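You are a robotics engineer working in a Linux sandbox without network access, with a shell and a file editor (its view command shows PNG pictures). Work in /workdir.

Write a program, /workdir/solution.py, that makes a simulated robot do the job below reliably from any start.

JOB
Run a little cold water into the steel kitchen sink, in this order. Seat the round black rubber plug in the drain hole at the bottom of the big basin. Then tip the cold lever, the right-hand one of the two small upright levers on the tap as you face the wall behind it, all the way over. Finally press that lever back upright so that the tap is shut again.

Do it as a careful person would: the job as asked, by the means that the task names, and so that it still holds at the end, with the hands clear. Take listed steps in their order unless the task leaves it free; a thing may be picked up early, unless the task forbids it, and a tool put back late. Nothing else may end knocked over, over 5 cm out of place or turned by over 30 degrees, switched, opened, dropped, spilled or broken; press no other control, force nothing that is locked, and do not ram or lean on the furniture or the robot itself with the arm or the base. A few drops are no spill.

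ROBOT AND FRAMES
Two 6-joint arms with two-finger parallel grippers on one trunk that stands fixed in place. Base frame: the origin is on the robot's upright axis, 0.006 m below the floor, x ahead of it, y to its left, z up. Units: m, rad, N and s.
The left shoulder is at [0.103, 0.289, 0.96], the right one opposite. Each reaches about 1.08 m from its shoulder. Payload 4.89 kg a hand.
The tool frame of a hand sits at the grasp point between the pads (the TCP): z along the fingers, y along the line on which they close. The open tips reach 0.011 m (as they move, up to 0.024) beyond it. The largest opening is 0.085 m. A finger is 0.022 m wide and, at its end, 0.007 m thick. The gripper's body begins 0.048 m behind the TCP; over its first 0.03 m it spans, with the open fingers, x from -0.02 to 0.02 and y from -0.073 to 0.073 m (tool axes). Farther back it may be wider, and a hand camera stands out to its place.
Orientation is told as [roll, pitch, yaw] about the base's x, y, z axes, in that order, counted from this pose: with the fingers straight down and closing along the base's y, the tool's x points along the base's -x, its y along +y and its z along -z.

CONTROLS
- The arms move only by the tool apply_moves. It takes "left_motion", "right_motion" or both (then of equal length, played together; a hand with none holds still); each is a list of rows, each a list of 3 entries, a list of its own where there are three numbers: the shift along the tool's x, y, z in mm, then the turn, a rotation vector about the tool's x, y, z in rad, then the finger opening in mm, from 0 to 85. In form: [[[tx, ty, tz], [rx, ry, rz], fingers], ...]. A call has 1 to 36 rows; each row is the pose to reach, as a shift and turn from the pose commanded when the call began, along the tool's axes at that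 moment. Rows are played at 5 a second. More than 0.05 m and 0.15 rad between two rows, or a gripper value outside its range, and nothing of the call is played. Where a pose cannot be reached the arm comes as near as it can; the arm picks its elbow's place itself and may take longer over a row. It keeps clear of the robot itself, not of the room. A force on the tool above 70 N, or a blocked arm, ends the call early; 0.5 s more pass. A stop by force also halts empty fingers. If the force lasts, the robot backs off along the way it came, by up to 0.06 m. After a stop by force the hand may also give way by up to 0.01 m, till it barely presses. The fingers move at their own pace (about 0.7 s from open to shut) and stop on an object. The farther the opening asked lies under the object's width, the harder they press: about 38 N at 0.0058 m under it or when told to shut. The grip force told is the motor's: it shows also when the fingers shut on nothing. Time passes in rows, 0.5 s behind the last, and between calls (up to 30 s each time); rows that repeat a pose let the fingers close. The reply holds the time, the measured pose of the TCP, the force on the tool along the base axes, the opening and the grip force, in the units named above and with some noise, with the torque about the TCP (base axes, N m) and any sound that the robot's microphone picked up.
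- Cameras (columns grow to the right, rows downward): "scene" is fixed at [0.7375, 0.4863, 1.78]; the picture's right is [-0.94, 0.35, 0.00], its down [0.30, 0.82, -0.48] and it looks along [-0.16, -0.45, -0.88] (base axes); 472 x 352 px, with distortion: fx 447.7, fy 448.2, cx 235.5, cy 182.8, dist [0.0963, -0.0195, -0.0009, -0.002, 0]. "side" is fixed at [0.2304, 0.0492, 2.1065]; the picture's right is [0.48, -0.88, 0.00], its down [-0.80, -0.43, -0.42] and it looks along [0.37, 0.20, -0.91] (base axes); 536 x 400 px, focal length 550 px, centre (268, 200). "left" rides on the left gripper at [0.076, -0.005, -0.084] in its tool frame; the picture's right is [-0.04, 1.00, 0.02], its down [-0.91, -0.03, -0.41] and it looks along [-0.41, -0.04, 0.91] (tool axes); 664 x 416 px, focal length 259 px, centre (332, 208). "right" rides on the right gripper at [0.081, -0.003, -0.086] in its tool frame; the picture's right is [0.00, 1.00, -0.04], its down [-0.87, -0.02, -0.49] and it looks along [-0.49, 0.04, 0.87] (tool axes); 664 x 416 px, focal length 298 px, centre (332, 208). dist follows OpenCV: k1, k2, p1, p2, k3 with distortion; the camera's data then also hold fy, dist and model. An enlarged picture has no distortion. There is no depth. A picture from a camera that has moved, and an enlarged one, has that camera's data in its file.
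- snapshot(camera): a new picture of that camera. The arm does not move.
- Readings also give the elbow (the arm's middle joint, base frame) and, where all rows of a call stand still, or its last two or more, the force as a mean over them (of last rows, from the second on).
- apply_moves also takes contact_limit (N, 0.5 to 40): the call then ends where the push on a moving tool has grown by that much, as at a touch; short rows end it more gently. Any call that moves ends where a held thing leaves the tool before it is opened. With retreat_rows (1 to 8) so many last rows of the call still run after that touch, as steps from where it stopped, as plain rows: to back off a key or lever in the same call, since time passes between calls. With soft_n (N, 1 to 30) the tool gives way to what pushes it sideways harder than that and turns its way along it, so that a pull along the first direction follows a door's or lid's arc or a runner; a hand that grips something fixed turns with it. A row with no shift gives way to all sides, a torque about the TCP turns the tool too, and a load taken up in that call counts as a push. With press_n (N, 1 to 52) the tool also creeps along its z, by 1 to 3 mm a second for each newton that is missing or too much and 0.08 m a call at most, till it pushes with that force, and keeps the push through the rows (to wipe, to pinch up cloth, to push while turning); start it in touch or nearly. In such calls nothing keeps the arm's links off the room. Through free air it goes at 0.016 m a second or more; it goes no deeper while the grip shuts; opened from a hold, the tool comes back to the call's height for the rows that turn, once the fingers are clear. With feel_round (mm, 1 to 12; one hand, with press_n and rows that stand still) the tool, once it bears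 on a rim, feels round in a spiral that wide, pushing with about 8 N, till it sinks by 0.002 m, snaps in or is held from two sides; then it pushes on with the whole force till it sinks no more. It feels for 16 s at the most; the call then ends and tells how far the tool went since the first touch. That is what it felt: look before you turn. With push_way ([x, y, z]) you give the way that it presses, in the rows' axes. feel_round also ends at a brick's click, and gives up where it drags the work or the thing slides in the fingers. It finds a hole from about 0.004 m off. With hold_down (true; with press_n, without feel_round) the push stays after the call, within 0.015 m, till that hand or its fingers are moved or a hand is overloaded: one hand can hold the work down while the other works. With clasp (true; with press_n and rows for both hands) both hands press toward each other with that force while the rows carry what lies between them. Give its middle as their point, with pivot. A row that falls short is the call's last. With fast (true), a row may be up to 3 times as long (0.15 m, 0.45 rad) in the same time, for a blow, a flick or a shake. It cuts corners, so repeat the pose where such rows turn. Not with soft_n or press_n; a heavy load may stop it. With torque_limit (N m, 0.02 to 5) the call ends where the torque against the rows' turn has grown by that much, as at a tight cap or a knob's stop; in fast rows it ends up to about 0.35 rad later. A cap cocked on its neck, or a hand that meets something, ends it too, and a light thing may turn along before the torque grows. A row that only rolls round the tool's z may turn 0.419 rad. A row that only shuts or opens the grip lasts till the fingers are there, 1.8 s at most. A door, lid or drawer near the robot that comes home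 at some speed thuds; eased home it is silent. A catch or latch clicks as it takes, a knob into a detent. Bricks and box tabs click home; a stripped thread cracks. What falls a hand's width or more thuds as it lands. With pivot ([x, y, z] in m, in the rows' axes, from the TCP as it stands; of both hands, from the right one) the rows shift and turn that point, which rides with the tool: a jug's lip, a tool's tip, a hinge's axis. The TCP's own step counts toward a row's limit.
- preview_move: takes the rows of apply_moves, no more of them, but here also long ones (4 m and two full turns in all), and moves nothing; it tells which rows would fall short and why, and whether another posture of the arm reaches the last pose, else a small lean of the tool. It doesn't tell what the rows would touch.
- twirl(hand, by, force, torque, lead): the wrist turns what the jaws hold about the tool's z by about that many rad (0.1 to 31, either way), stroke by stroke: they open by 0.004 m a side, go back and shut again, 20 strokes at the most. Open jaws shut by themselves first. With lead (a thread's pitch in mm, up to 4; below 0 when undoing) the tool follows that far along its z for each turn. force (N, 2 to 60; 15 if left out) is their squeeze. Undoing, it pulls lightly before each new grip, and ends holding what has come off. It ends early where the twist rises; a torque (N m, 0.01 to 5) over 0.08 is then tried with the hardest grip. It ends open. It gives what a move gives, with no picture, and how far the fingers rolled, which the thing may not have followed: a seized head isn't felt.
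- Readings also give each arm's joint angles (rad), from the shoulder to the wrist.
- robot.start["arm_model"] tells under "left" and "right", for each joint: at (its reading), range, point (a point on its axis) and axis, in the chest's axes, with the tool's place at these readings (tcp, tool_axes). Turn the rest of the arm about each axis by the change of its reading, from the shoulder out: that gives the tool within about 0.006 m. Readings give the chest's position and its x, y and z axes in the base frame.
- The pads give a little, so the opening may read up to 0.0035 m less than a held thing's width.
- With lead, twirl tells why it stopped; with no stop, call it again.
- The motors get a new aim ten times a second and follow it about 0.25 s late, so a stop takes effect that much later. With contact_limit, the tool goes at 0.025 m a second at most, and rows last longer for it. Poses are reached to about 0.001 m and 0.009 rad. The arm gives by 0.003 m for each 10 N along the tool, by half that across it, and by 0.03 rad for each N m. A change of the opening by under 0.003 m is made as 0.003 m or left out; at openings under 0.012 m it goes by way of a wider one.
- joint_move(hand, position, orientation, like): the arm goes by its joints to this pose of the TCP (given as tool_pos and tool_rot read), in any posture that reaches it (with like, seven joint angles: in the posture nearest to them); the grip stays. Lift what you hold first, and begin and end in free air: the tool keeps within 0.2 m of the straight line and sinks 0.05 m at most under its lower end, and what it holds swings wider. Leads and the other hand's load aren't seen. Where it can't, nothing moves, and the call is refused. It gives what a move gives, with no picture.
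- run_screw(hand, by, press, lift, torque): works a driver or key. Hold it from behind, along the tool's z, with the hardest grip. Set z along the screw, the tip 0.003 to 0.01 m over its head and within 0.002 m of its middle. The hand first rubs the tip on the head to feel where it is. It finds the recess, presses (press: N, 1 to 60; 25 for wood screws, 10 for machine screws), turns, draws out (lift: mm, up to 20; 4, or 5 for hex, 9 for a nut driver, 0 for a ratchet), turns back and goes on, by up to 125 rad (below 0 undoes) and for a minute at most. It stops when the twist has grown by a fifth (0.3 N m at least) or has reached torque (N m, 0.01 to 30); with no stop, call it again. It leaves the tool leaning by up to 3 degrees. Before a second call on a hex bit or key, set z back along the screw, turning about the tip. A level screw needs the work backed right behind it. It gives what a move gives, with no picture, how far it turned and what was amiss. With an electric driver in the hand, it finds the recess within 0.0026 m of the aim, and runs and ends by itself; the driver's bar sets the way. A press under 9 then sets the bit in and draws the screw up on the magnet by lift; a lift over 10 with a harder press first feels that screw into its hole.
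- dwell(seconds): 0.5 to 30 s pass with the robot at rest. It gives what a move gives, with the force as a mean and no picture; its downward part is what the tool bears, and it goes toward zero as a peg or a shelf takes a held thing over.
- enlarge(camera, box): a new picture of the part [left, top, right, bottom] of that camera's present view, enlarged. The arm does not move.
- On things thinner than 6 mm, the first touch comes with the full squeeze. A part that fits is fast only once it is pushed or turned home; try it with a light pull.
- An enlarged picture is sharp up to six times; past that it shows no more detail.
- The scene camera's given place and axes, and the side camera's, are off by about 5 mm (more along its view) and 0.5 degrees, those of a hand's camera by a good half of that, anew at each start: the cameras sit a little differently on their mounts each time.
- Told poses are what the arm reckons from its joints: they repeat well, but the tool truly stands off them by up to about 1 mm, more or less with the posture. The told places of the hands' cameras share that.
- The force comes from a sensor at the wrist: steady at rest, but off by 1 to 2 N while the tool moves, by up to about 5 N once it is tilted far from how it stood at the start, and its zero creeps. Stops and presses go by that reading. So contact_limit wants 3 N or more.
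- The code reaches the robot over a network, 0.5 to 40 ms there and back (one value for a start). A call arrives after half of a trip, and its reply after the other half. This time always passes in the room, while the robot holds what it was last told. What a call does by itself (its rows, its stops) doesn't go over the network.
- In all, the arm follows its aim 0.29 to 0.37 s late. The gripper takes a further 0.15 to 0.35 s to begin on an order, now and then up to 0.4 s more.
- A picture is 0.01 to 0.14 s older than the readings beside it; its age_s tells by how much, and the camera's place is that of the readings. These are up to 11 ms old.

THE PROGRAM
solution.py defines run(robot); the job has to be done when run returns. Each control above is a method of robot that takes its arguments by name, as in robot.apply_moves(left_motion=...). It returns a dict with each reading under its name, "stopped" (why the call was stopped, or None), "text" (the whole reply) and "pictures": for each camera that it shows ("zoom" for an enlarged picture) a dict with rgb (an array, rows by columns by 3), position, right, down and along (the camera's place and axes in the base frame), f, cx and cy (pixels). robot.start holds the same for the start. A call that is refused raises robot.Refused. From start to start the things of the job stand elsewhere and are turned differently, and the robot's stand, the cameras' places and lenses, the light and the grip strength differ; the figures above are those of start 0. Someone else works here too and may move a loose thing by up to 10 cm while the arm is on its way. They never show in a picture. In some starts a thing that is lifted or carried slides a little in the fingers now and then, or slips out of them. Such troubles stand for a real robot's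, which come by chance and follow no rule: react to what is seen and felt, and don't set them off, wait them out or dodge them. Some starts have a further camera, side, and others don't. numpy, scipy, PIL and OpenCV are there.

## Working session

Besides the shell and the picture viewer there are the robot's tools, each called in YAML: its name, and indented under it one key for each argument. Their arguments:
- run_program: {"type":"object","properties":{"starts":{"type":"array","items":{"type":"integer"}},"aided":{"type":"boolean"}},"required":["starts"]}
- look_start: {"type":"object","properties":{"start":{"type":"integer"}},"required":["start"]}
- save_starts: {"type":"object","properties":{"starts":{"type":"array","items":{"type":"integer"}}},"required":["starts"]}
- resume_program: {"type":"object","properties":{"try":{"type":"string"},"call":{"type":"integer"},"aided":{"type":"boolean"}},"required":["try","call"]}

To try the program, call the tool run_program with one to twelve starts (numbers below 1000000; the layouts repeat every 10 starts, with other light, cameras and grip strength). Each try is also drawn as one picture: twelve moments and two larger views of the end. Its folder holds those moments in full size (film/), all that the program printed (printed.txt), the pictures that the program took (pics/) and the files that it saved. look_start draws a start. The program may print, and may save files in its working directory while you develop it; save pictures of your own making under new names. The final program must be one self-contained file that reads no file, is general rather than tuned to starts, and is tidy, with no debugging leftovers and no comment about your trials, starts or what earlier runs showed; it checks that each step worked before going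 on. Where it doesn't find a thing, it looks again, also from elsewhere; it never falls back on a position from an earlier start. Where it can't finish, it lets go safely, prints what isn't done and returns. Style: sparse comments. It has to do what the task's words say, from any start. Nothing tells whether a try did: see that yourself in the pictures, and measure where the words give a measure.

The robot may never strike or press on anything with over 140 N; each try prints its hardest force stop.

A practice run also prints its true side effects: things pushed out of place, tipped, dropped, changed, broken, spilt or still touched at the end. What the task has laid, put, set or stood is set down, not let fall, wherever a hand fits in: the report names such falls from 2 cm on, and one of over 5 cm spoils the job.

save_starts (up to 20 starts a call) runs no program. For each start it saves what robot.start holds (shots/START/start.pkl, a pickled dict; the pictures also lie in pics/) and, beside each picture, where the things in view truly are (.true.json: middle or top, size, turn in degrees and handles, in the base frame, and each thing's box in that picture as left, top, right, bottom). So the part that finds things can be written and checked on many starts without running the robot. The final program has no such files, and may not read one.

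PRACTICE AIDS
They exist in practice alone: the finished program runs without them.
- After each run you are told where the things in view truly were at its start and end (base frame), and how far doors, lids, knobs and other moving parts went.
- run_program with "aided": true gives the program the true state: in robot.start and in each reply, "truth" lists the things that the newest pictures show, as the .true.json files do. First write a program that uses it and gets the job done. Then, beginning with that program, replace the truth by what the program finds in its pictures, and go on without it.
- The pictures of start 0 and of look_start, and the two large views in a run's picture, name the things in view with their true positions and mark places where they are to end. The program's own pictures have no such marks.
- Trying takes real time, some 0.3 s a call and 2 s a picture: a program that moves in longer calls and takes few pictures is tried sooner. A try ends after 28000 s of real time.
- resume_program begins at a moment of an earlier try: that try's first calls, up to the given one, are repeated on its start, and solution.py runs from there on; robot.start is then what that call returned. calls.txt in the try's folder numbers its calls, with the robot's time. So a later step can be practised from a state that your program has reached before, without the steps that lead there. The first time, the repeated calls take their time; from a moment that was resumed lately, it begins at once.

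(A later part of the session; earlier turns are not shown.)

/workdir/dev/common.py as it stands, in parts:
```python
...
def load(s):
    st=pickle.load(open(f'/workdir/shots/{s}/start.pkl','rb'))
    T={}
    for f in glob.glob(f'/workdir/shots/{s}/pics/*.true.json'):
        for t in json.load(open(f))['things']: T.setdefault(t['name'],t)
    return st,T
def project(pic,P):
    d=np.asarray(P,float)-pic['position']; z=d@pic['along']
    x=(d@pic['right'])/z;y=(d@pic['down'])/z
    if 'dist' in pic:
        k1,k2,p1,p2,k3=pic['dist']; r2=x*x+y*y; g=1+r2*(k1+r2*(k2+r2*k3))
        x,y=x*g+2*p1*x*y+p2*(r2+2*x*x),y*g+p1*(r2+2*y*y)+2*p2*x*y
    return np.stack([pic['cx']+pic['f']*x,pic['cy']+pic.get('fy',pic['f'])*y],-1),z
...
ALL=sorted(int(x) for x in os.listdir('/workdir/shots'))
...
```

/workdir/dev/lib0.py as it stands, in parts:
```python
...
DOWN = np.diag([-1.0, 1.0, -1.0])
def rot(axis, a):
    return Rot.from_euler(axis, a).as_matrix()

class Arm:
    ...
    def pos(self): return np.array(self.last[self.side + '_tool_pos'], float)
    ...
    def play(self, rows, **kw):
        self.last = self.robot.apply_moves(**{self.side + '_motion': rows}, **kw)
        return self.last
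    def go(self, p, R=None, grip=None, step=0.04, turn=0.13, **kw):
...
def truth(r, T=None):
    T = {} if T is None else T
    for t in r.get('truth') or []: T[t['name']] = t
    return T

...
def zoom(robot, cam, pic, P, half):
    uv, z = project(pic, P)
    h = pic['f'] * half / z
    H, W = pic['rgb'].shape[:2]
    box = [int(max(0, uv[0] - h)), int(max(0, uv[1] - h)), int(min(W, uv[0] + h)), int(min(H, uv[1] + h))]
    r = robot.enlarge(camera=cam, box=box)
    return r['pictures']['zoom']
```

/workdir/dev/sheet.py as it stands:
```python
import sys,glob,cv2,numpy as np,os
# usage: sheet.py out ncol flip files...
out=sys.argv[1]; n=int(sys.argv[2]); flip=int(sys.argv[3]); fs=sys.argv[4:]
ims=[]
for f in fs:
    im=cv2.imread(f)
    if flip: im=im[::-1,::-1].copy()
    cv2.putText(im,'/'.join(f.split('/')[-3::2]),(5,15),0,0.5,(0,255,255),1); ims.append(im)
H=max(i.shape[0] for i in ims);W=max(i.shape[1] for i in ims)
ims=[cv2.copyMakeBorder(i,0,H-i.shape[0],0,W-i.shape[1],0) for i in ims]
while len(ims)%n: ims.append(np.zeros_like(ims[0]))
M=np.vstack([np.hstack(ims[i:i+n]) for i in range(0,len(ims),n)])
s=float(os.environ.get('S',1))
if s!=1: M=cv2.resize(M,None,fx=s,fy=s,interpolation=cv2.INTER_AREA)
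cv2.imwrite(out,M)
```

View /workdir/dev/s.png

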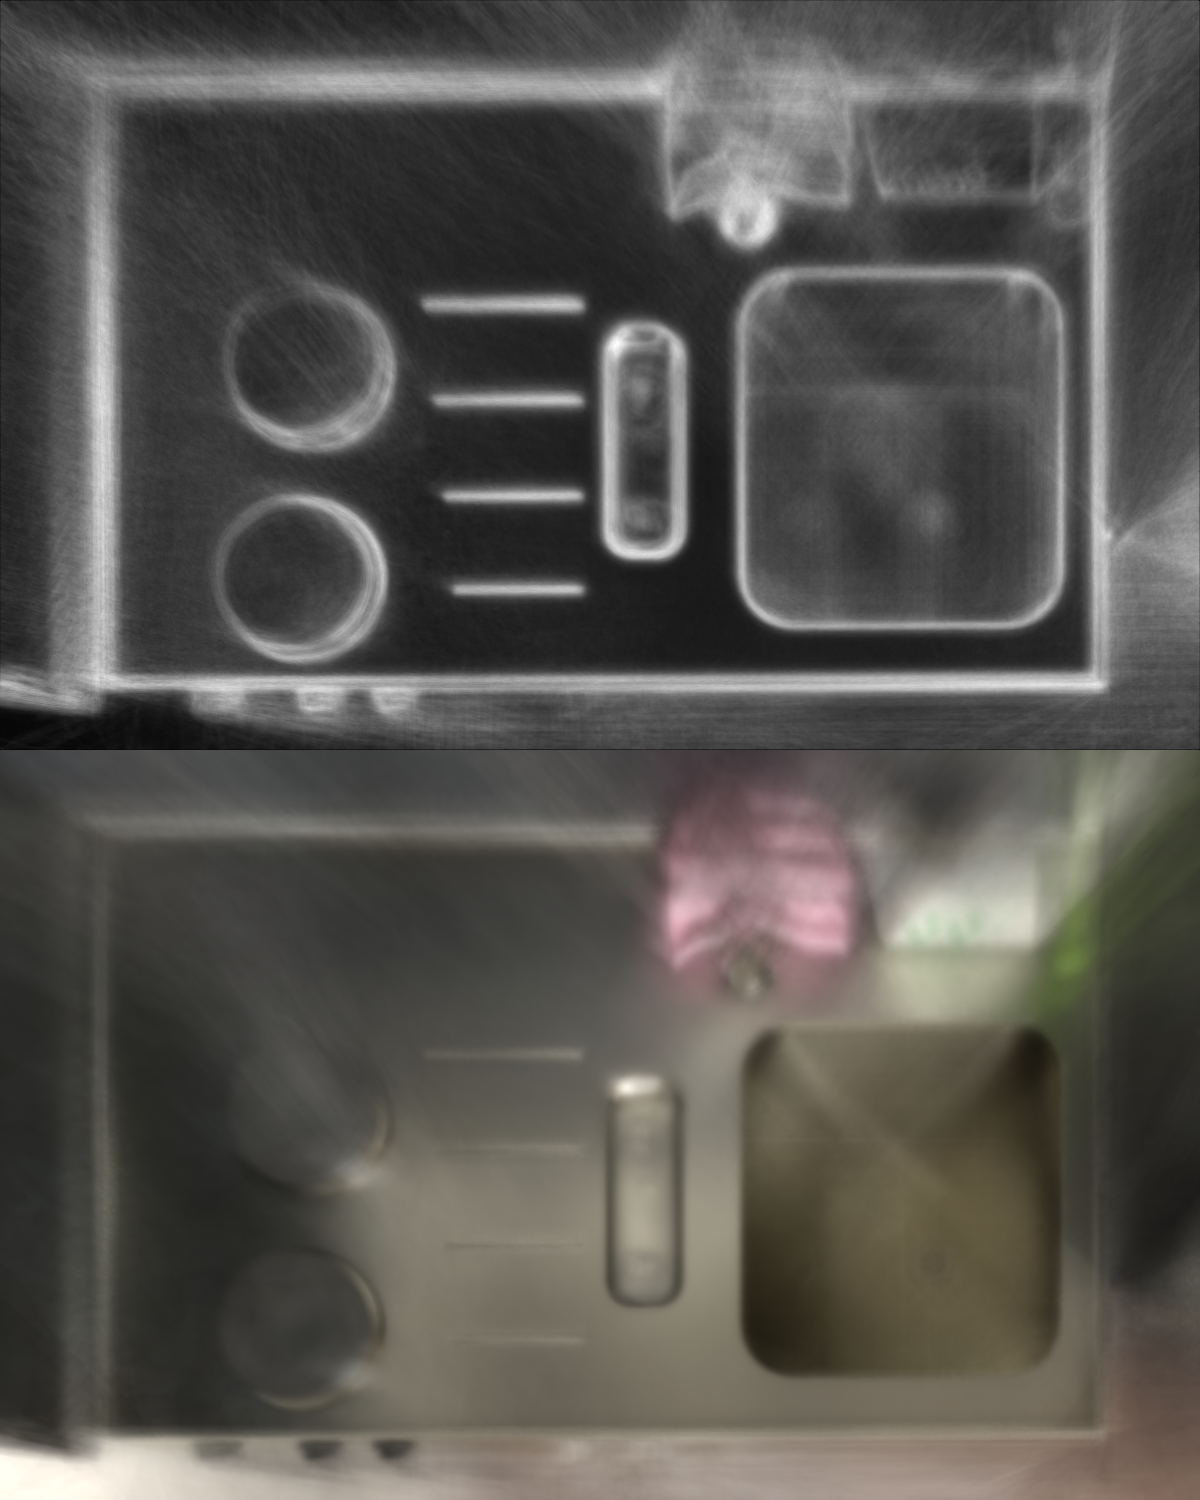

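```bash
cd /workdir && cat dev/lib0.py - > solution.py <<'E'

def run(robot):
    T = truth(robot.start)
    hole = np.array(T['kitchen plug hole']['top']); piv = np.array(T['cold tap lever']['pivot'])
    plug = np.array(T['sink plug']['centre']); plug[2] = T['sink plug']['foot_top_z'][0]
    th = np.radians(T['kitchen plug hole']['yaw'] + 90)
    S = rot('z', th)
    L = Arm(robot, 'left'); Rr = Arm(robot, 'right')
    def look(P, half, cam='left'):
        r = robot.snapshot(camera=cam)
        pic = r['pictures'][cam]
        t = truth(r)
        print('   TRUTH', t.get('sink plug'), t.get('cold tap lever', {}).get('now'))
        try: zoom(robot, cam, pic, P, half)
        except Exception as e: print(e)
    Rr.go([0.3, -0.3, 1.2], DOWN)
    print(Rr.last['text'])
    R = S @ DOWN
    L.go(plug + [0, 0, 0.07], R, grip=32)
    look(plug, 0.05)
    r = L.go(plug + [0, 0, 0.02], R, step=0.002, contact_limit=4)
    print(r['text'])
    print('touch above foot', L.pos[2] - plug[2])
    look(plug, 0.05)
    L.go(L.pos + [0, 0, 0.003], R)
    L.go(L.pos, R, grip=0)
    print(L.last['left_finger_force'])
    look(plug, 0.05)
    L.go(L.pos + [0, 0, 0.08], R)
    look(L.pos - [0, 0, 0.02], 0.04)
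    look(L.pos - [0, 0, 0.0], 0.06, 'side')
    L.go([hole[0], hole[1], L.pos[2]], R)
    L.go(hole + [0, 0, 0.05], R)
    look(hole, 0.05)
    r = L.go(hole + [0, 0, 0.0], R, step=0.002, contact_limit=4)
    print(r['text'])
    look(hole, 0.05)
    for f in (10, 25, 48):
        r = L.play([[[0, 0, 0], [0, 0, 0], 0]] * 8, press_n=f)
        print(r['text'])
        look(hole, 0.05)
    L.go(L.pos + [0, 0, 0.0], R, grip=32)
    L.go(hole + [0, 0, 0.1], R)
    look(hole, 0.05)
    L.go(hole + [0, 0, 0.27], R)
    look(hole, 0.06, 'side')
E
```

```text
(no output)
```

run_program:
  starts: [10]
  aided: true

```text
start 10: the program ran to its end; ended at 33 s after 39 calls; force stops 0; side effects: none; picture: runs/010_start10/film.png
truly, at the start (base frame, m): sink plug middle [0.546, 0.19, 0.89], turned 160.0 degrees; kitchen plug hole top [0.64, -0.055, 0.743], turned -85.0 degrees; cold tap lever middle [0.858, 0.085, 0.953], turned to 0.0 degrees (shut 0.0, open 75.0); kitchen tap spout middle [0.819, 0.071, 1.123], turned to 0.0 degrees (shut -35.0, open 20.0); dish brush middle [0.898, -0.198, 1.025], turned -86.0 degrees; back plate knob middle [0.349, 0.445, 0.856], turned to 0.0 degrees (shut 0.0, open 210.0); front plate knob middle [0.342, 0.524, 0.856], turned to 0.0 degrees (shut 0.0, open 210.0)
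truly, at the end (base frame, m): sink plug middle [0.641, -0.056, 0.755], turned 160.0 degrees; kitchen plug hole top [0.64, -0.055, 0.743], turned -85.0 degrees; cold tap lever middle [0.858, 0.085, 0.953], turned to 0.0 degrees (shut 0.0, open 75.0); kitchen tap spout middle [0.819, 0.071, 1.123], turned to 0.0 degrees (shut -35.0, open 20.0); sponge middle [0.914, -0.088, 0.92]; dish brush middle [0.898, -0.198, 1.025], turned -86.0 degrees; hot tap lever middle [0.853, 0.15, 0.953], turned to 0.0 degrees (shut 0.0, open 75.0); dish cloth middle [0.931, 0.115, 0.907], its own corners [[0.852, 0.193, 0.899], [0.882, 0.021, 0.897], [0.99, 0.032, 0.914], [0.972, 0.211, 0.915]], 55% lying open
truly, parts that move: cold tap lever turns from 0 (shut) to 75 (open) degrees: 0 at the start, 0 to 0 on the way, 0 at the end; kitchen tap spout turns from -35 (shut) to 20 (open) degrees: 0 at the start, 0 to 0 on the way, 0 at the end; back plate knob turns from 0 (shut) to 210 (open) degrees: 0 at the start, 0 to 0 on the way, 0 at the end; front plate knob turns from 0 (shut) to 210 (open) degrees: 0 at the start, 0 to 0 on the way, 0 at the end; hot tap lever turns from 0 (shut) to 75 (open) degrees: 0 at the start, 0 to 0 on the way, 0 at the end; sink cupboard door turns from 0 (shut) to 105 (open) degrees: 0 at the start, 0 to 0 on the way, 0 at the end
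ot: [0.0, 0.0, 0.0]
right_contact_force: [0.1, 0.0, -0.2]
right_mean force: [0.07, 0.13, -0.04]
right_ft_torque: [0.01, 0.01, 0.01]
right_opening: 0.0853
right_finger_force: 0.0
right_joint angles: [-0.056, -0.592, 0.0, 1.827, 1.234, 1.571, -0.056]
right_elbow: [-0.176, -0.3999, 1.3131]
left joints allow a turn about the tool's z of: [3.665, -2.443]
chest position: [-0.0006, 0.0001, 0.9602]
chest axes: [[1.0, 0.0, 0.0006], [0.0, 1.0, -0.0001], [-0.0006, 0.0001, 1.0]]
   TRUTH {'name': 'sink plug', 'centre': [0.641, -0.056, 0.755], 'size': [0.052, 0.052, 0.025], 'yaw': 160.0, 'tilt': 0, 'foot_top_z': [0.743, 0.768], 'handles': [[0.641, -0.056, 0.764]]} 0.0
time_s: 27.0
left_tool_pos: [0.6413, -0.056, 0.774]
left_tool_rot: [-0.002, -0.003, 0.084]
left_contact_force: [-9.8, 7.9, 47.9]
left_mean force: [-8.4, 7.03, 43.28]
left_ft_torque: [0.25, 0.33, 0.1]
left_opening: 0.0176
left_finger_force: 24.2
left_joint angles: [0.506, 0.848, 0.0, 1.337, 2.189, 1.571, 0.59]
left_elbow: [0.336, 0.259, 1.2413]
right_tool_pos: [0.2988, -0.299, 1.2002]
right_tool_rot: [0.0, -0.002, 0.0]
right_contact_force: [0.1, 0.2, 0.0]
right_mean force: [0.05, 0.14, -0.03]
right_ft_torque: [0.0, 0.0, 0.01]
right_opening: 0.0853
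right_finger_force: 0.0
right_joint angles: [-0.056, -0.592, 0.0, 1.827, 1.234, 1.571, -0.056]
right_elbow: [-0.176, -0.3999, 1.3131]
left joints allow a turn about the tool's z of: [3.665, -2.443]
chest position: [-0.0011, 0.0004, 0.9598]
chest axes: [[1.0, 0.0, 0.0012], [0.0, 1.0, -0.0003], [-0.0012, 0.0003, 1.0]]
   TRUTH {'name': 'sink plug', 'centre': [0.641, -0.056, 0.755], 'size': [0.052, 0.052, 0.025], 'yaw': 160.0, 'tilt': 0, 'foot_top_z': [0.743, 0.768], 'handles': [[0.641, -0.056, 0.764]]} 0.0
go [ 0.6413 -0.056   0.774 ] -> [ 0.6412 -0.0562  0.7694] F [-4.4  3.1 36.7] open 0.0412 None 29.3
go [ 0.64  -0.055  0.843] -> [ 0.6393 -0.054   0.8236] F [ 0.4 -0.5 -0.1] open 0.0323 stopped in row 2 (left hand): the held thing left the tool; the commanded pose is now the measured one 30.2
   TRUTH {'name': 'sink plug', 'centre': [0.641, -0.056, 0.755], 'size': [0.052, 0.052, 0.025], 'yaw': 160.0, 'tilt': 0, 'foot_top_z': [0.743, 0.768], 'handles': [[0.641, -0.056, 0.764]]} 0.0
go [ 0.64  -0.055  1.013] -> [ 0.6393 -0.0557  1.0124] F [ 0.2 -0.6  0.1] open 0.0323 None 32.8
   TRUTH {'name': 'sink plug', 'centre': [0.641, -0.056, 0.755], 'size': [0.052, 0.052, 0.025], 'yaw': 160.0, 'tilt': 0, 'foot_top_z': [0.743, 0.768], 'handles': [[0.641, -0.056, 0.764]]} 0.0
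```

```bash
cd /workdir && grep -v -E "^(right_|chest|left_elbow|left_joint|left joints)" runs/010_start10/printed.txt; python3 dev/sheet.py dev/s.png 3 1 runs/010_start10/pics/*_zoom.png
```

```text
go [ 0.3 -0.3  1.2] -> [ 0.2997 -0.2993  1.1995] F [-0.1 -0.2 -0.3] open 0.0853 None 2.1
time_s: 2.1
left_tool_pos: [0.5258, 0.3389, 1.2112]
left_tool_rot: [0.0, 0.0, -0.002]
left_contact_force: [0.0, -0.5, 0.6]
left_ft_torque: [0.04, -0.02, 0.01]
left_opening: 0.0853
left_finger_force: 0.1
right joints allow a turn about the tool's z of: [2.967, -2.967]
go [0.546 0.19  0.948] -> [0.5457 0.1894 0.9483] F [ 0.2 -0.7  0.2] open 0.0321 None 4.3
   TRUTH {'name': 'sink plug', 'centre': [0.546, 0.19, 0.89], 'size': [0.052, 0.052, 0.025], 'yaw': 160.0, 'tilt': 0, 'foot_top_z': [0.878, 0.903], 'handles': [[0.546, 0.19, 0.899]]} 0.0
go [0.546 0.19  0.898] -> [0.546  0.19   0.9082] F [ 0.5 -0.6  0.4] open 0.0321 stopped in row 23 (left hand): the force on the tool changed by as much as was asked; the commanded pose now lies on the row's line, as far along as the tool got 9.4
time_s: 9.4
left_tool_pos: [0.546, 0.19, 0.9082]
left_tool_rot: [0.0, -0.003, 0.089]
left_contact_force: [0.5, -0.6, 0.4]
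left_ft_torque: [0.05, 0.06, 0.04]
left_opening: 0.0321
left_finger_force: 0.1
stopped in row 23 (left hand): the force on the tool changed by as much as was asked; the commanded pose now lies on the row's line, as far along as the tool got
touch above foot 0.030200000000000005
   TRUTH {'name': 'sink plug', 'centre': [0.546, 0.19, 0.89], 'size': [0.052, 0.052, 0.025], 'yaw': 160.0, 'tilt': 0, 'foot_top_z': [0.878, 0.903], 'handles': [[0.546, 0.19, 0.899]]} 0.0
go [0.546  0.19   0.9112] -> [0.5457 0.1902 0.9112] F [ 0.2 -0.6 -0.2] open 0.0321 None 10.3
go [0.5457 0.1902 0.9112] -> [0.546  0.1901 0.9115] F [ 1.  -0.1  0.5] open 0.0176 None 11.8
23.5
   TRUTH {'name': 'sink plug', 'centre': [0.546, 0.19, 0.891], 'size': [0.052, 0.052, 0.025], 'yaw': 160.0, 'tilt': 0, 'foot_top_z': [0.878, 0.903], 'handles': [[0.546, 0.19, 0.9]]} 0.0
go [0.546  0.1901 0.9915] -> [0.5458 0.19   0.9911] F [ 0.5 -0.1 -0.9] open 0.0176 None 12.9
   TRUTH {'name': 'sink plug', 'centre': [0.546, 0.19, 0.97], 'size': [0.052, 0.052, 0.025], 'yaw': 160.0, 'tilt': 0, 'foot_top_z': [0.958, 0.983], 'handles': [[0.546, 0.19, 0.979]]} 0.0
   TRUTH {'name': 'sink plug', 'centre': [0.546, 0.19, 0.97], 'size': [0.052, 0.052, 0.025], 'yaw': 160.0, 'tilt': 0, 'foot_top_z': [0.958, 0.983], 'handles': [[0.546, 0.19, 0.979]]} 0.0
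go [ 0.64   -0.055   0.9911] -> [ 0.6397 -0.0533  0.9916] F [ 0.3  0.1 -0.3] open 0.0176 None 15.8
go [ 0.64  -0.055  0.793] -> [ 0.6401 -0.0559  0.793 ] F [ 0.7 -0.5  0.2] open 0.0176 None 17.5
   TRUTH {'name': 'sink plug', 'centre': [0.64, -0.056, 0.772], 'size': [0.052, 0.052, 0.025], 'yaw': 160.0, 'tilt': 0, 'foot_top_z': [0.76, 0.785], 'handles': [[0.64, -0.056, 0.781]]} 0.0
go [ 0.64  -0.055  0.743] -> [ 0.6404 -0.0558  0.7775] F [ 1.1 -1.1 -0.7] open 0.0176 stopped in row 11 (left hand): the force on the tool changed by as much as was asked; the commanded pose now lies on the row's line, as far along as the tool got 20.2
time_s: 20.2
left_tool_pos: [0.6404, -0.0558, 0.7775]
left_tool_rot: [-0.004, 0.0, 0.082]
left_contact_force: [1.1, -1.1, -0.7]
left_ft_torque: [0.08, -0.03, 0.03]
left_opening: 0.0176
left_finger_force: 23.2
stopped in row 11 (left hand): the force on the tool changed by as much as was asked; the commanded pose now lies on the row's line, as far along as the tool got
   TRUTH {'name': 'sink plug', 'centre': [0.64, -0.056, 0.757], 'size': [0.052, 0.052, 0.025], 'yaw': 160.0, 'tilt': 0, 'foot_top_z': [0.744, 0.769], 'handles': [[0.64, -0.056, 0.766]]} 0.0
time_s: 22.4
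left_tool_pos: [0.6407, -0.0558, 0.776]
left_tool_rot: [-0.003, -0.003, 0.082]
left_contact_force: [1.1, 0.6, 7.5]
left_mean force: [0.21, 0.48, 8.45]
left_ft_torque: [-0.02, -0.01, 0.01]
left_opening: 0.0176
left_finger_force: 24.1
   TRUTH {'name': 'sink plug', 'centre': [0.641, -0.056, 0.755], 'size': [0.052, 0.052, 0.025], 'yaw': 160.0, 'tilt': 0, 'foot_top_z': [0.743, 0.768], 'handles': [[0.641, -0.056, 0.764]]} 0.0
time_s: 24.7
left_tool_pos: [0.6407, -0.0559, 0.776]
left_tool_rot: [-0.003, -0.005, 0.082]
left_contact_force: [-3.5, 3.6, 25.0]
left_mean force: [-3.13, 3.4, 23.01]
left_ft_torque: [0.1, 0.11, 0.05]
left_opening: 0.0176
left_finger_force: 23.8
   TRUTH {'name': 'sink plug', 'centre': [0.641, -0.056, 0.755], 'size': [0.052, 0.052, 0.025], 'yaw': 160.0, 'tilt': 0, 'foot_top_z': [0.743, 0.768], 'handles': [[0.641, -0.056, 0.764]]} 0.0
time_s: 27.0
left_tool_pos: [0.6413, -0.056, 0.774]
left_tool_rot: [-0.002, -0.003, 0.084]
left_contact_force: [-9.8, 7.9, 47.9]
left_mean force: [-8.4, 7.03, 43.28]
left_ft_torque: [0.25, 0.33, 0.1]
left_opening: 0.0176
left_finger_force: 24.2
   TRUTH {'name': 'sink plug', 'centre': [0.641, -0.056, 0.755], 'size': [0.052, 0.052, 0.025], 'yaw': 160.0, 'tilt': 0, 'foot_top_z': [0.743, 0.768], 'handles': [[0.641, -0.056, 0.764]]} 0.0
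go [ 0.6413 -0.056   0.774 ] -> [ 0.6412 -0.0562  0.7694] F [-4.4  3.1 36.7] open 0.0412 None 29.3
go [ 0.64  -0.055  0.843] -> [ 0.6393 -0.054   0.8236] F [ 0.4 -0.5 -0.1] open 0.0323 stopped in row 2 (left hand): the held thing left the tool; the commanded pose is now the measured one 30.2
   TRUTH {'name': 'sink plug', 'centre': [0.641, -0.056, 0.755], 'size': [0.052, 0.052, 0.025], 'yaw': 160.0, 'tilt': 0, 'foot_top_z': [0.743, 0.768], 'handles': [[0.641, -0.056, 0.764]]} 0.0
go [ 0.64  -0.055  1.013] -> [ 0.6393 -0.0557  1.0124] F [ 0.2 -0.6  0.1] open 0.0323 None 32.8
   TRUTH {'name': 'sink plug', 'centre': [0.641, -0.056, 0.755], 'size': [0.052, 0.052, 0.025], 'yaw': 160.0, 'tilt': 0, 'foot_top_z': [0.743, 0.768], 'handles': [[0.641, -0.056, 0.764]]} 0.0
```

View /workdir/dev/s.png

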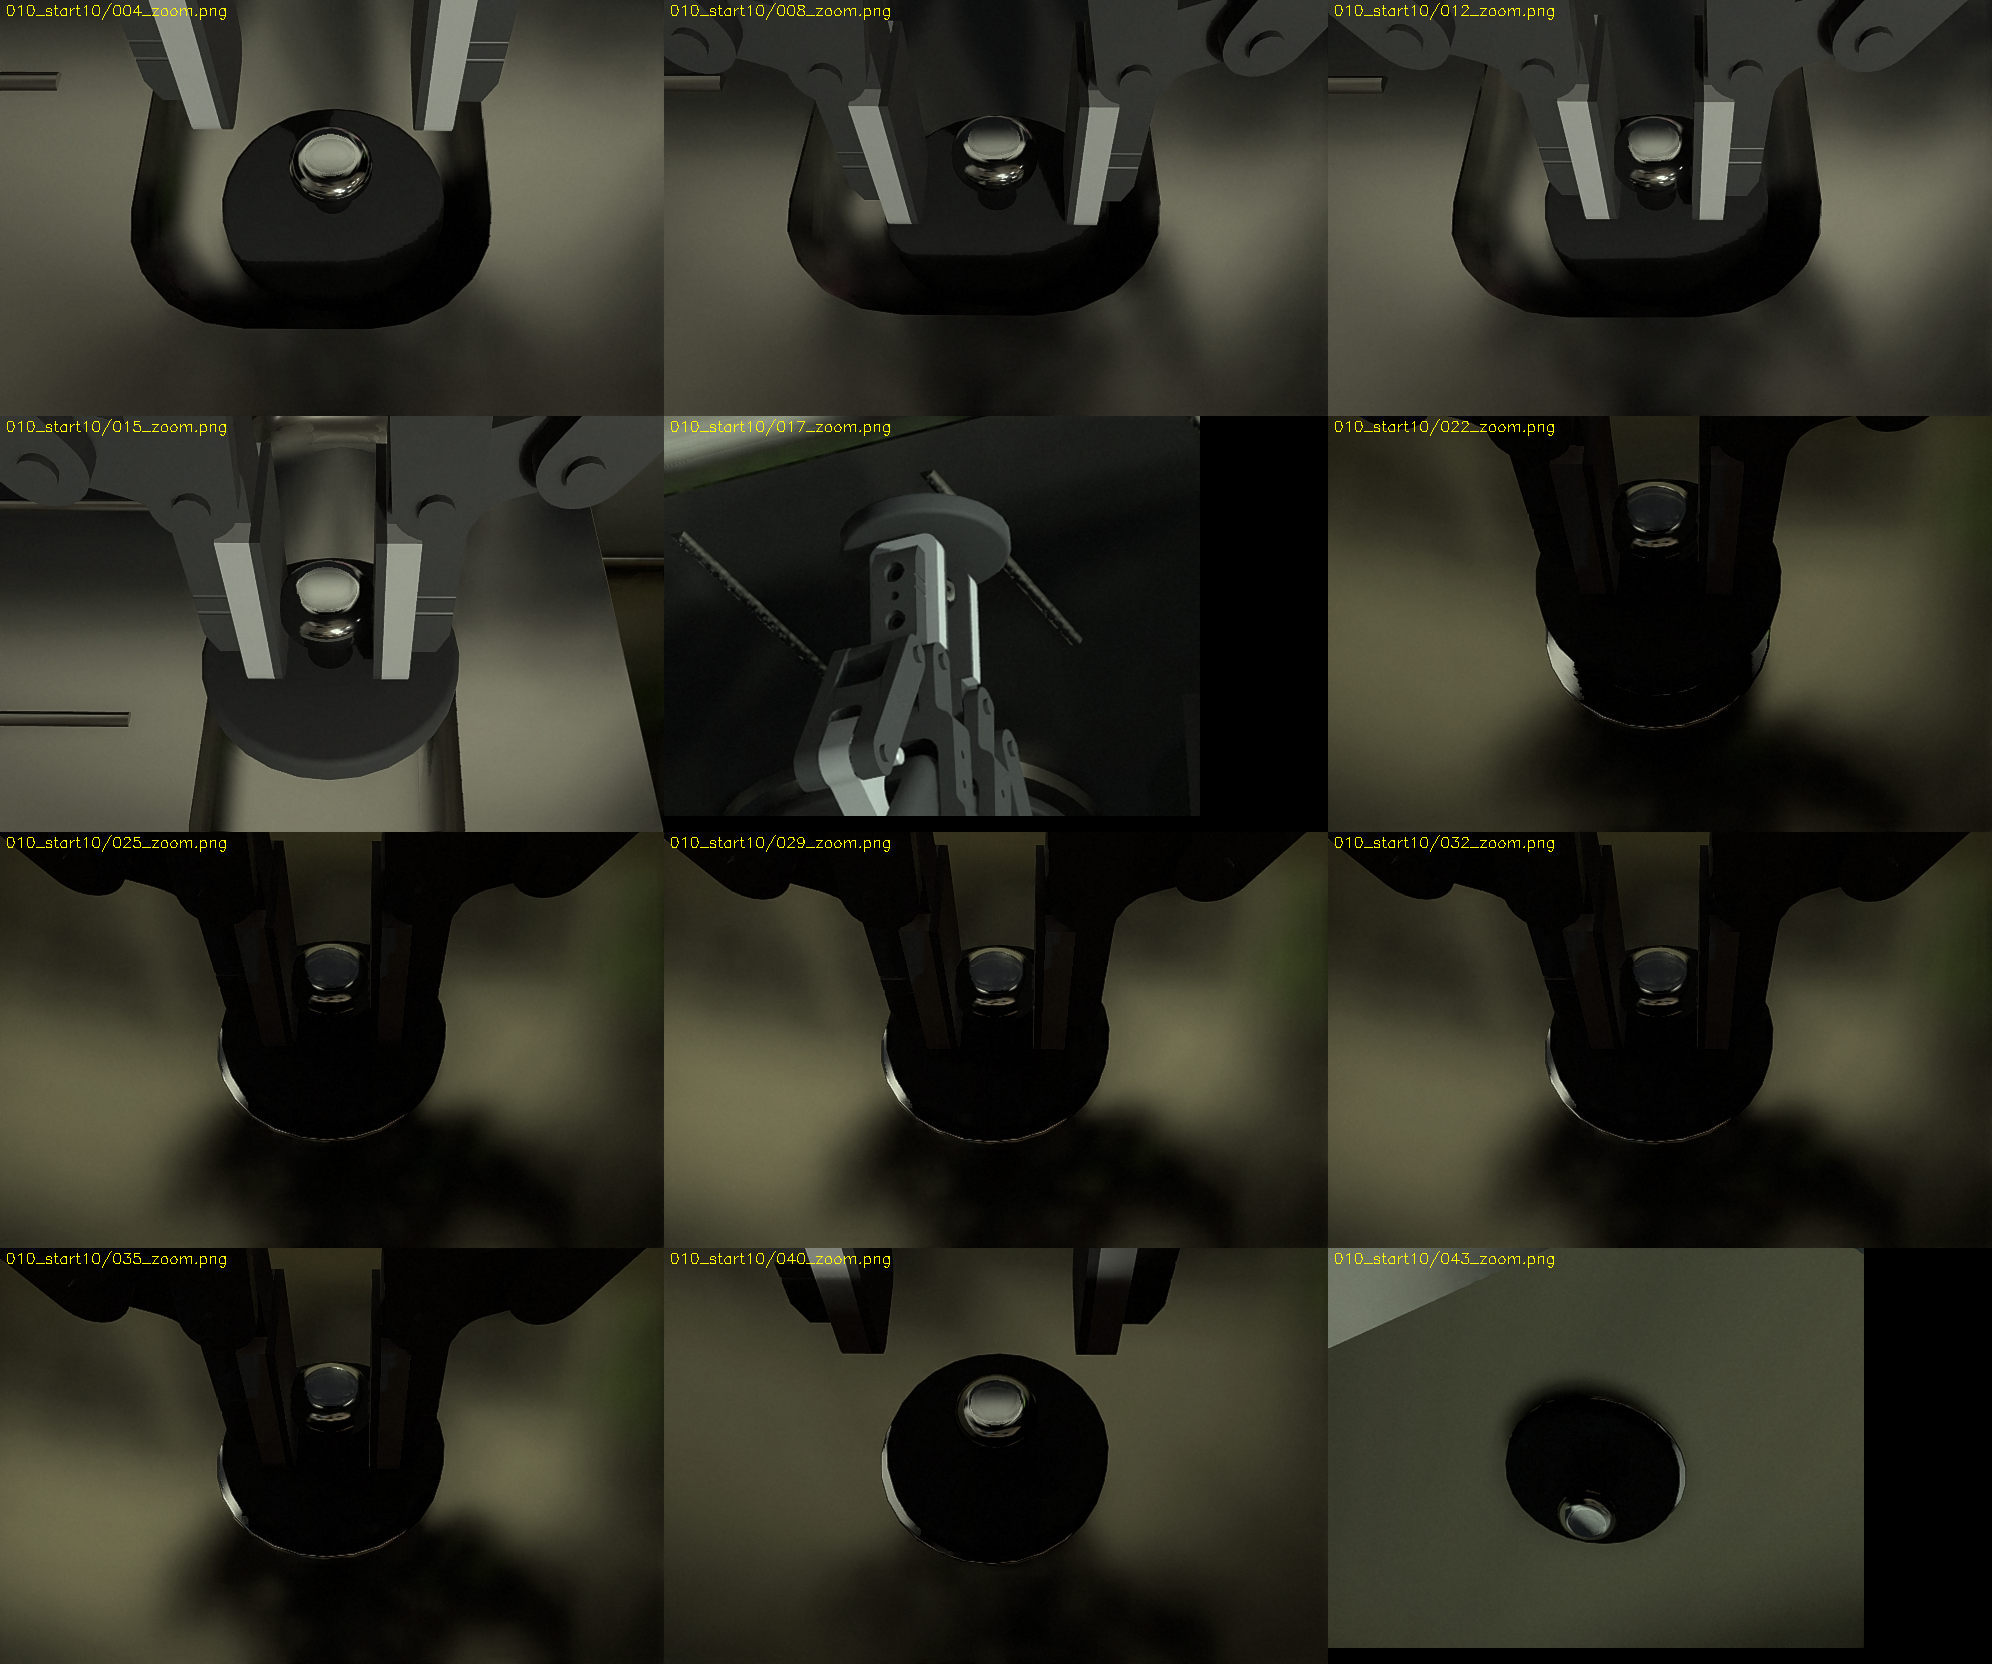

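```bash
cd /workdir/dev && cat > hand.py <<'E'
from common import *
out=[]
for plane in 'xy':
    best=[]
    for s in ALL:
        st,T=load(s)
        for c in ('side',):
            if c not in st['pictures']: continue
            p=st['pictures'][c]
            for h in ('left','right'):
                t=np.array(st[h+'_tool_pos'])
                uv,z=project(p,np.array([t+[0,0,-.02],t+[0,0,.17]]))
                if (uv>20).all() and (uv<[516,390]).all():
                    d=t+[0,0,.1]-p['position'];d/=np.linalg.norm(d)
                    best.append((abs(d[1 if plane=='x' else 0]),s,h))
    best.sort(reverse=True);print(best[:3]);row=[]
    for _,s,h in best[:3]:
        st,T=load(s);p=st['pictures']['side'];t=np.array(st[h+'_tool_pos'])
        a=np.arange(-.13,.13,.0005);b=np.arange(.3,-.04,-.0005)
        e=np.array([-1,0,0]) if plane=='x' else np.array([0,1,0])
        P=t+a[None,:,None]*e+b[:,None,None]*np.array([0,0,1])
        uv=project(p,P)[0].astype(np.float32)
        im=cv2.remap(p['rgb'],uv[...,0],uv[...,1],cv2.INTER_CUBIC)[...,::-1];im=(255*(im/255.)**.6).astype(np.uint8)
        for k in range(-12,13,4): cv2.line(im,(260+k*20,0),(260+k*20,680),(0,200,0),1);cv2.putText(im,str(k),(260+k*20,12),0,.4,(0,255,255))
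        for k in range(0,30,4): cv2.line(im,(0,600-k*20),(520,600-k*20),(0,200,0),1);cv2.putText(im,str(k),(0,600-k*20),0,.4,(0,255,255))
        row.append(im)
    out.append(np.hstack(row))
cv2.imwrite('s.png',np.vstack(out))
E
python3 hand.py
```

```text
[(np.float64(0.9568344101094841), 28, 'right'), (np.float64(0.9478662856554013), 84, 'right'), (np.float64(0.925539916408664), 33, 'right')]
[(np.float64(0.9963004537549405), 139, 'left'), (np.float64(0.8514839045747564), 137, 'left'), (np.float64(0.8449168387271722), 167, 'left')]
```

View /workdir/dev/s.png

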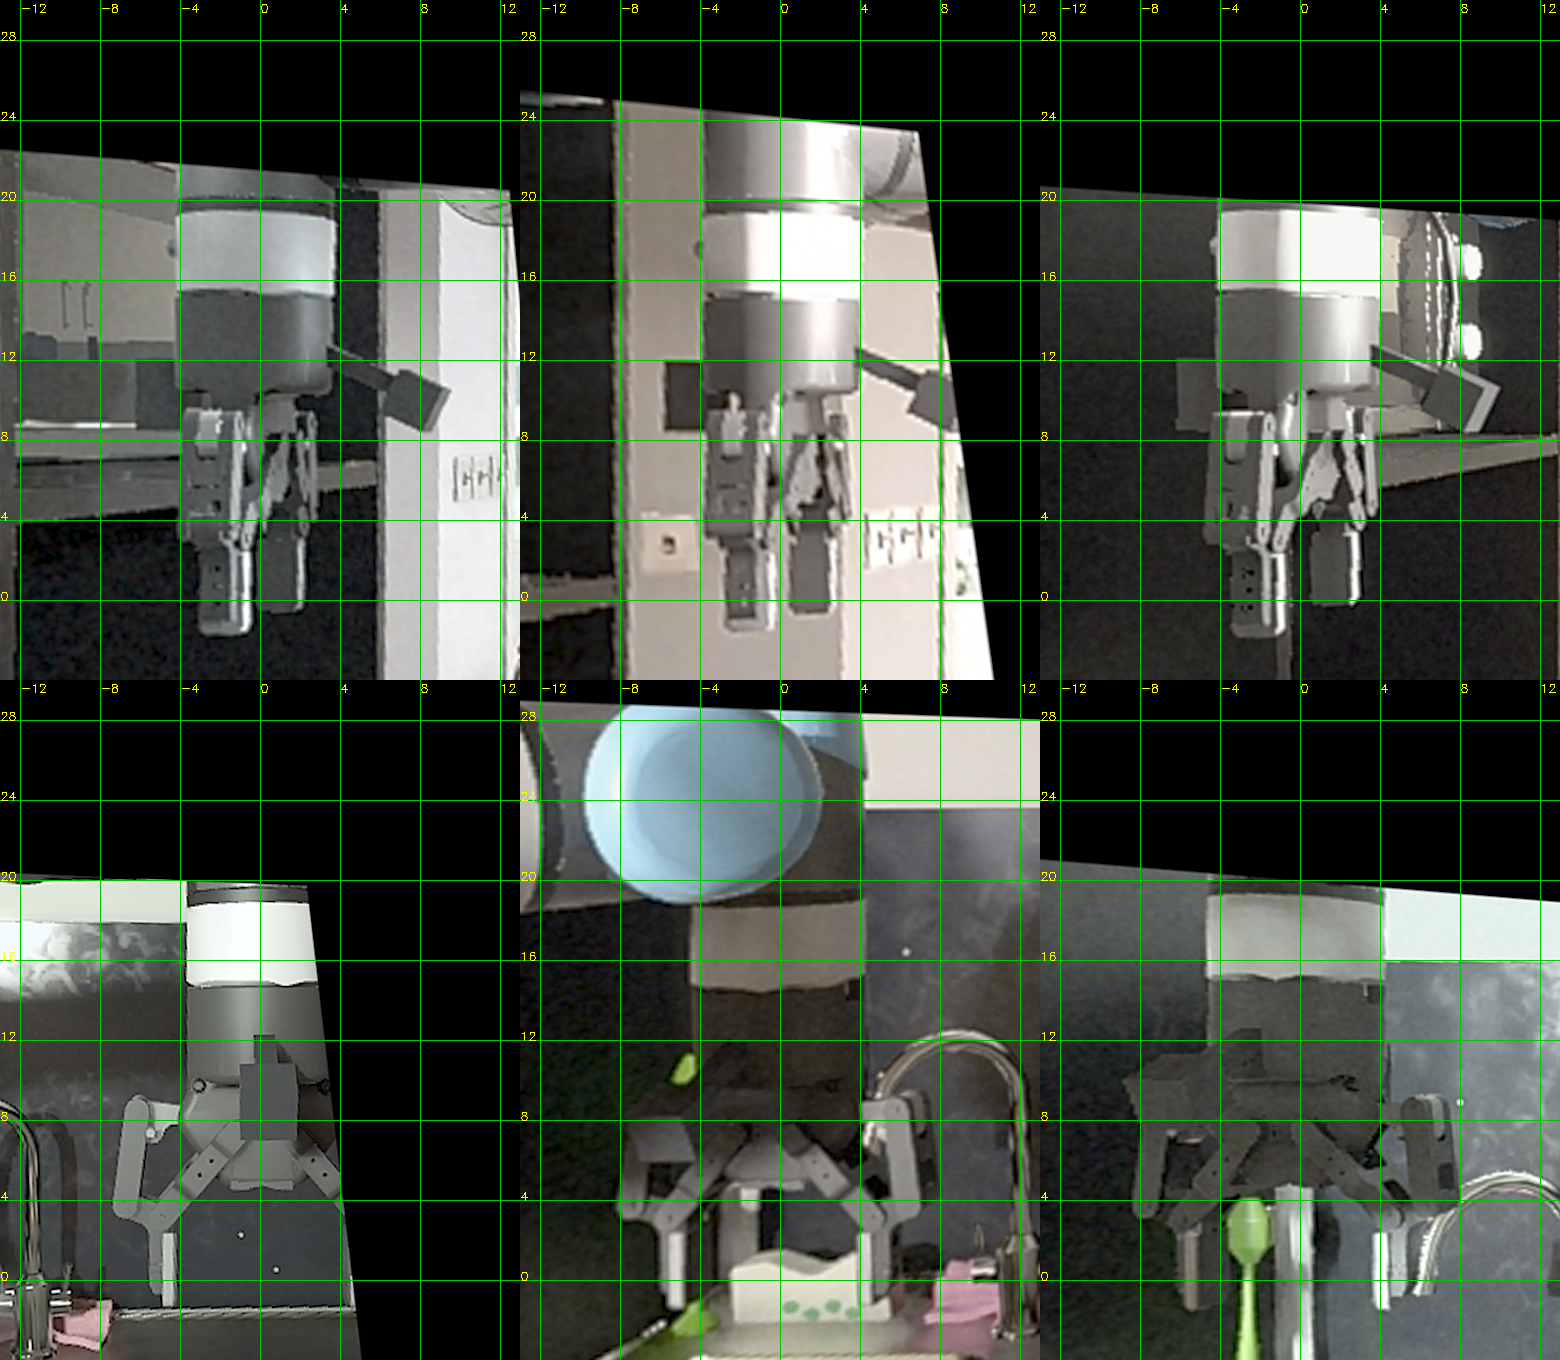

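```bash
cd /workdir/dev && cat > model.py <<'E'
from common import *
from scipy.optimize import least_squares
DOWN=np.diag([-1.,1,-1])
AM=load(0)[0]['arm_model']; CH=np.array([0,0,.96])
def fk(q,side='left'):
    m=AM[side];R=np.eye(3);t=np.zeros(3);pts=[];axs=[]
    for i,j in enumerate([0,1,3,4,5,6]):
        p=np.array(m['point'][j]);a=np.array(m['axis'][j])
        pts.append(R@p+t+CH);axs.append(R@a)
        Q=Rot.from_rotvec(a*(q[i]-m['at'][j])).as_matrix()
        t=t+R@(p-Q@p);R=R@Q
    return R@m['tcp']+t+CH,R@np.array(m['tool_axes']).T,pts,axs
def ik(p,R,q0=None,side='left'):
    q0=np.delete(AM[side]['at'],2) if q0 is None else q0
    def f(q):
        a,B,_,_=fk(q,side);return np.r_[a-p,.3*Rot.from_matrix(B@R.T).as_rotvec()]
    r=least_squares(f,q0,max_nfev=60);return r.x,np.linalg.norm(r.fun)
def seg(a,b,r,n=8): return [(*(np.array(a)+(np.array(b)-a)*t),r) for t in np.linspace(0,1,n)]
def hand(gap=.026):
    S=[]
    for s in(-1,1):
        for x in(-.01,.01):
            S+=seg((x,s*(gap/2+.02),-.028),(x,s*.058,-.085),.01,6)
    S+=seg((0,0,-.09),(0,0,-.26),.04)
    for y in(-.012,.012): S+=seg((-.048,y,-.095),(-.048,y,-.11),.016,2)
    S+=[(.08,0,-.098,.024)]+seg((.04,0,-.12),(.07,0,-.1),.008,3)
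    return np.array(S)
def arm(q,side='left'):
    _,_,P,A=fk(q,side)
    S=seg(P[3]+A[1]*.03,P[4]-A[1]*.01,.045)+seg(P[4]-A[4]*.02,P[4]+A[4]*.1,.045)+seg(P[2],P[3],.045,16)+seg(P[2],P[2]-A[1]*.15,.062)+seg(P[1],P[2]-A[1]*.13,.06)
    return np.array(S)
PIV=np.array([.230,.153,.2075])
def spout(az=0.83):
    d=np.array([-np.cos(az),-np.sin(az),0]);R=.067
    S=seg((0,0,.03),(0,0,.163),.009,20)+seg((0,0,-.06),(0,0,.012),.021)+seg((0,-.035,0),(0,.035,0),.012)
    S+=[(*(d*R*(1-np.cos(t))+[0,0,.163+R*np.sin(t)]),.009) for t in np.linspace(0,np.pi,30)]+seg(d*2*R+[0,0,.163],d*2*R+[0,0,.138],.011)
    S+=seg((0,.034,.01),(-.004,.04,.043),.0045)
    S=np.array(S);S[:,:3]+=PIV;return S
SP=spout()
def box(P,lo,hi):
    d=np.maximum(np.array(lo)-P,P-hi);return np.linalg.norm(np.maximum(d,0),axis=1)+np.minimum(d.max(1),0)
def clear(S):
    P,r=S[:,:3],S[:,3]
    o={'tap':(np.linalg.norm(P[:,None]-SP[:,:3],axis=2)-SP[:,3]).min(1)}
    q=np.abs(P[:,:2])-[.126,.11];basin=np.linalg.norm(np.maximum(q,0),axis=1)+np.minimum(q.max(1),0)-.05
    rim=np.hypot(np.maximum(-basin,0),np.maximum(P[:,2]-.15,0))
    o['counter']=np.maximum(box(P,[-.235,-.205,-1],[.37,.8,.15]),np.minimum(rim,P[:,2]))
    o['shelf']=box(P,[-.09,-.8,-1],[.4,-.21,1.2]);o['wall']=np.minimum(.365-P[:,0],.8-P[:,1])
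    o['stuff']=np.minimum(box(P,[.25,-.135,.14],[.29,.02,.22]),box(P,[.22,-.2,.14],[.27,-.145,.42]))
    return {k:round(float((v-r).min()),3) for k,v in o.items()}
def place(H,p,R):
    H=H.copy();H[:,:3]=H[:,:3]@R.T+p;return H
STANDS=[(.64,-.06,5),(.68,.1,5),(.75,-.14,5),(.58,-.04,-7),(.66,-.2,-7),(.64,-.21,-4),(.74,.48,-4),(.62,.61,0),(.77,.46,0),(.59,.81,7),(.75,-.13,7),(.8,.28,7),(.86,.28,-2),(.75,-.134,-7),(.58,.41,-3)]
if __name__=='__main__':
    for yaw in(0,10,20,30):
        for tilt in(40,45,50,55):
            R=rot('z',-np.radians(yaw))@rot('y',-np.radians(tilt))@rot('z',-np.pi/2)@DOWN
            o=[]
            for al in(0,80):
                tip=PIV+[-.045*np.sin(np.radians(al)),-.04,.045*np.cos(np.radians(al))]
                p=tip+R[:,2]*(.01-.023)+R[:,1]*(.006 if al==0 else -.006)
                H=place(hand(),p,R);o.append(clear(H)['tap'])
            w=(np.linalg.norm(H[:,:2]-(PIV[:2]+[-.09,-.099]),axis=1)-H[:,3])[H[:,2]<PIV[2]+.17].min()
            bad=[];cl={}
            for x,y,t in STANDS:
                S=rot('z',np.radians(t));h=np.array([x,y,.75])
                q,e=ik(h+S@(PIV+[0,-.04,.05]),S@R)
                if e>1e-3:bad.append((x,y))
                A=arm(q);A[:,:3]=(A[:,:3]-h)@S
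                for k,v in clear(A).items():cl[k]=min(cl.get(k,9),v)
            print(yaw,tilt,o,'water',w.round(3),bad,cl,R[:,0].round(2),R[:,1].round(2))
E
python3 model.py
```

```text
0 40 [-0.014, 0.017] water 0.006 [(0.75, -0.134)] {'tap': 0.04, 'counter': 0.122, 'shelf': 0.091, 'wall': 0.232, 'stuff': 0.232} [-0.  1. -0.] [0.77 0.   0.64]
0 45 [-0.012, 0.028] water 0.013 [] {'tap': 0.05, 'counter': 0.125, 'shelf': 0.093, 'wall': 0.231, 'stuff': 0.242} [-0.  1. -0.] [0.71 0.   0.71]
0 50 [-0.014, 0.035] water 0.019 [] {'tap': 0.06, 'counter': 0.13, 'shelf': 0.094, 'wall': 0.231, 'stuff': 0.24} [-0.  1. -0.] [0.64 0.   0.77]
0 55 [-0.014, 0.037] water 0.025 [] {'tap': 0.07, 'counter': 0.107, 'shelf': 0.093, 'wall': 0.23, 'stuff': 0.238} [-0.  1. -0.] [0.57 0.   0.82]
10 40 [-0.001, 0.027] water 0.019 [(0.75, -0.134)] {'tap': 0.052, 'counter': 0.122, 'shelf': 0.087, 'wall': 0.234, 'stuff': 0.248} [ 0.17  0.98 -0.  ] [ 0.75 -0.13  0.64]
10 45 [-0.001, 0.037] water 0.026 [] {'tap': 0.064, 'counter': 0.149, 'shelf': 0.091, 'wall': 0.234, 'stuff': 0.25} [ 0.17  0.98 -0.  ] [ 0.7  -0.12  0.71]
10 50 [-0.001, 0.042] water 0.032 [] {'tap': 0.076, 'counter': 0.126, 'shelf': 0.092, 'wall': 0.233, 'stuff': 0.249} [ 0.17  0.98 -0.  ] [ 0.63 -0.11  0.77]
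10 55 [0.002, 0.045] water 0.037 [] {'tap': 0.086, 'counter': 0.103, 'shelf': 0.093, 'wall': 0.233, 'stuff': 0.247} [ 0.17  0.98 -0.  ] [ 0.56 -0.1   0.82]
20 40 [0.009, 0.035] water 0.032 [(0.75, -0.134)] {'tap': 0.063, 'counter': 0.122, 'shelf': 0.082, 'wall': 0.236, 'stuff': 0.258} [ 0.34  0.94 -0.  ] [ 0.72 -0.26  0.64]
20 45 [0.009, 0.038] water 0.038 [] {'tap': 0.077, 'counter': 0.149, 'shelf': 0.086, 'wall': 0.236, 'stuff': 0.258} [ 0.34  0.94 -0.  ] [ 0.66 -0.24  0.71]
20 50 [0.009, 0.041] water 0.045 [] {'tap': 0.09, 'counter': 0.126, 'shelf': 0.09, 'wall': 0.236, 'stuff': 0.257} [ 0.34  0.94 -0.  ] [ 0.6  -0.22  0.77]
20 55 [0.009, 0.044] water 0.05 [] {'tap': 0.1, 'counter': 0.103, 'shelf': 0.092, 'wall': 0.236, 'stuff': 0.256} [ 0.34  0.94 -0.  ] [ 0.54 -0.2   0.82]
30 40 [0.005, 0.034] water 0.045 [(0.86, 0.28), (0.75, -0.134)] {'tap': 0.07, 'counter': 0.122, 'shelf': 0.075, 'wall': 0.225, 'stuff': 0.265} [ 0.5   0.87 -0.  ] [ 0.66 -0.38  0.64]
30 45 [0.006, 0.036] water 0.051 [] {'tap': 0.081, 'counter': 0.148, 'shelf': 0.08, 'wall': 0.238, 'stuff': 0.266} [ 0.5   0.87 -0.  ] [ 0.61 -0.35  0.71]
30 50 [0.006, 0.038] water 0.054 [] {'tap': 0.091, 'counter': 0.127, 'shelf': 0.085, 'wall': 0.238, 'stuff': 0.266} [ 0.5   0.87 -0.  ] [ 0.56 -0.32  0.77]
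30 55 [0.006, 0.04] water 0.054 [] {'tap': 0.101, 'counter': 0.103, 'shelf': 0.089, 'wall': 0.238, 'stuff': 0.265} [ 0.5   0.87 -0.  ] [ 0.5  -0.29  0.82]
```

```bash
cd /workdir && cat dev/lib0.py - > solution.py <<'E'

def unit(v): return v / np.linalg.norm(v)

def run(robot):
    T = truth(robot.start)
    hole = np.array(T['kitchen plug hole']['top']); piv = np.array(T['cold tap lever']['pivot'])
    plug = np.array(T['sink plug']['centre']); plug[2] = T['sink plug']['foot_top_z'][0]
    th = np.radians(T['kitchen plug hole']['yaw'] + 90)
    S = rot('z', th)
    L = Arm(robot, 'left'); Rr = Arm(robot, 'right')
    def look(P, half, cam='left', z=True):
        r = robot.snapshot(camera=cam)
        pic = r['pictures'][cam]
        t = truth(r)
        print('   TRUTH', t.get('cold tap lever', {}).get('now'), t.get('cold tap lever', {}).get('handles'), t.get('kitchen tap spout', {}).get('now'))
        try:
            if z: zoom(robot, cam, pic, P, half)
        except Exception as e: print(e)
    Rr.go(piv + S @ [-0.12, -0.24, 0.1], S @ rot('z', 0.6) @ rot('y', -0.75) @ DOWN)
    R = S @ rot('z', -np.radians(20)) @ rot('y', -np.radians(48)) @ rot('z', -np.pi / 2) @ DOWN
    gap = 0.028
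    def pose(deg, sign, e=0.009):
        M = S @ rot('y', -np.radians(deg))
        tip = piv + M @ [-0.004, -0.0405, 0.045]
        d = M @ unit(np.array([-0.004, -0.008, 0.045]))
        n = sign * R[:, 1]
        E = tip + 0.0042 * unit(n - (n @ d) * d)
        Q = E + e * (R[:, 2] if n @ d > 0 else -d)
        return Q - n * gap / 2 - 0.0225 * R[:, 2]
    p0 = pose(0, 1) + 0.004 * R[:, 1]
    L.go(p0 - 0.1 * R[:, 2], R, grip=gap * 1000)
    look(piv, 0.08)
    L.go(p0, R, step=0.005, contact_limit=5)
    look(piv, 0.08); look(piv, 0.08, 'right')
    for a in (5, 15, 30, 45, 60, 70, 76, 82, 88):
        L.go(pose(a, 1), R, step=0.003, contact_limit=30)
        look(piv, 0.08, 'right', a in (15, 45, 88))
    look(piv, 0.08)
    look(hole + [0, 0, 0.1], 0.3, 'scene')
    L.go(pose(75, 1), R, step=0.003)
    for a in (78, 70, 60, 45, 30, 15, 5, 0, -5, -10):
        L.go(pose(a, -1), R, step=0.003, contact_limit=30)
        look(piv, 0.08, 'right', a in (78, 45, -10))
    L.go(p0, R, step=0.003)
    L.go(p0 - 0.1 * R[:, 2], R)
    look(piv, 0.08)
    look(hole + [0, 0, 0.1], 0.3, 'scene')
E
```

```text
(no output)
```

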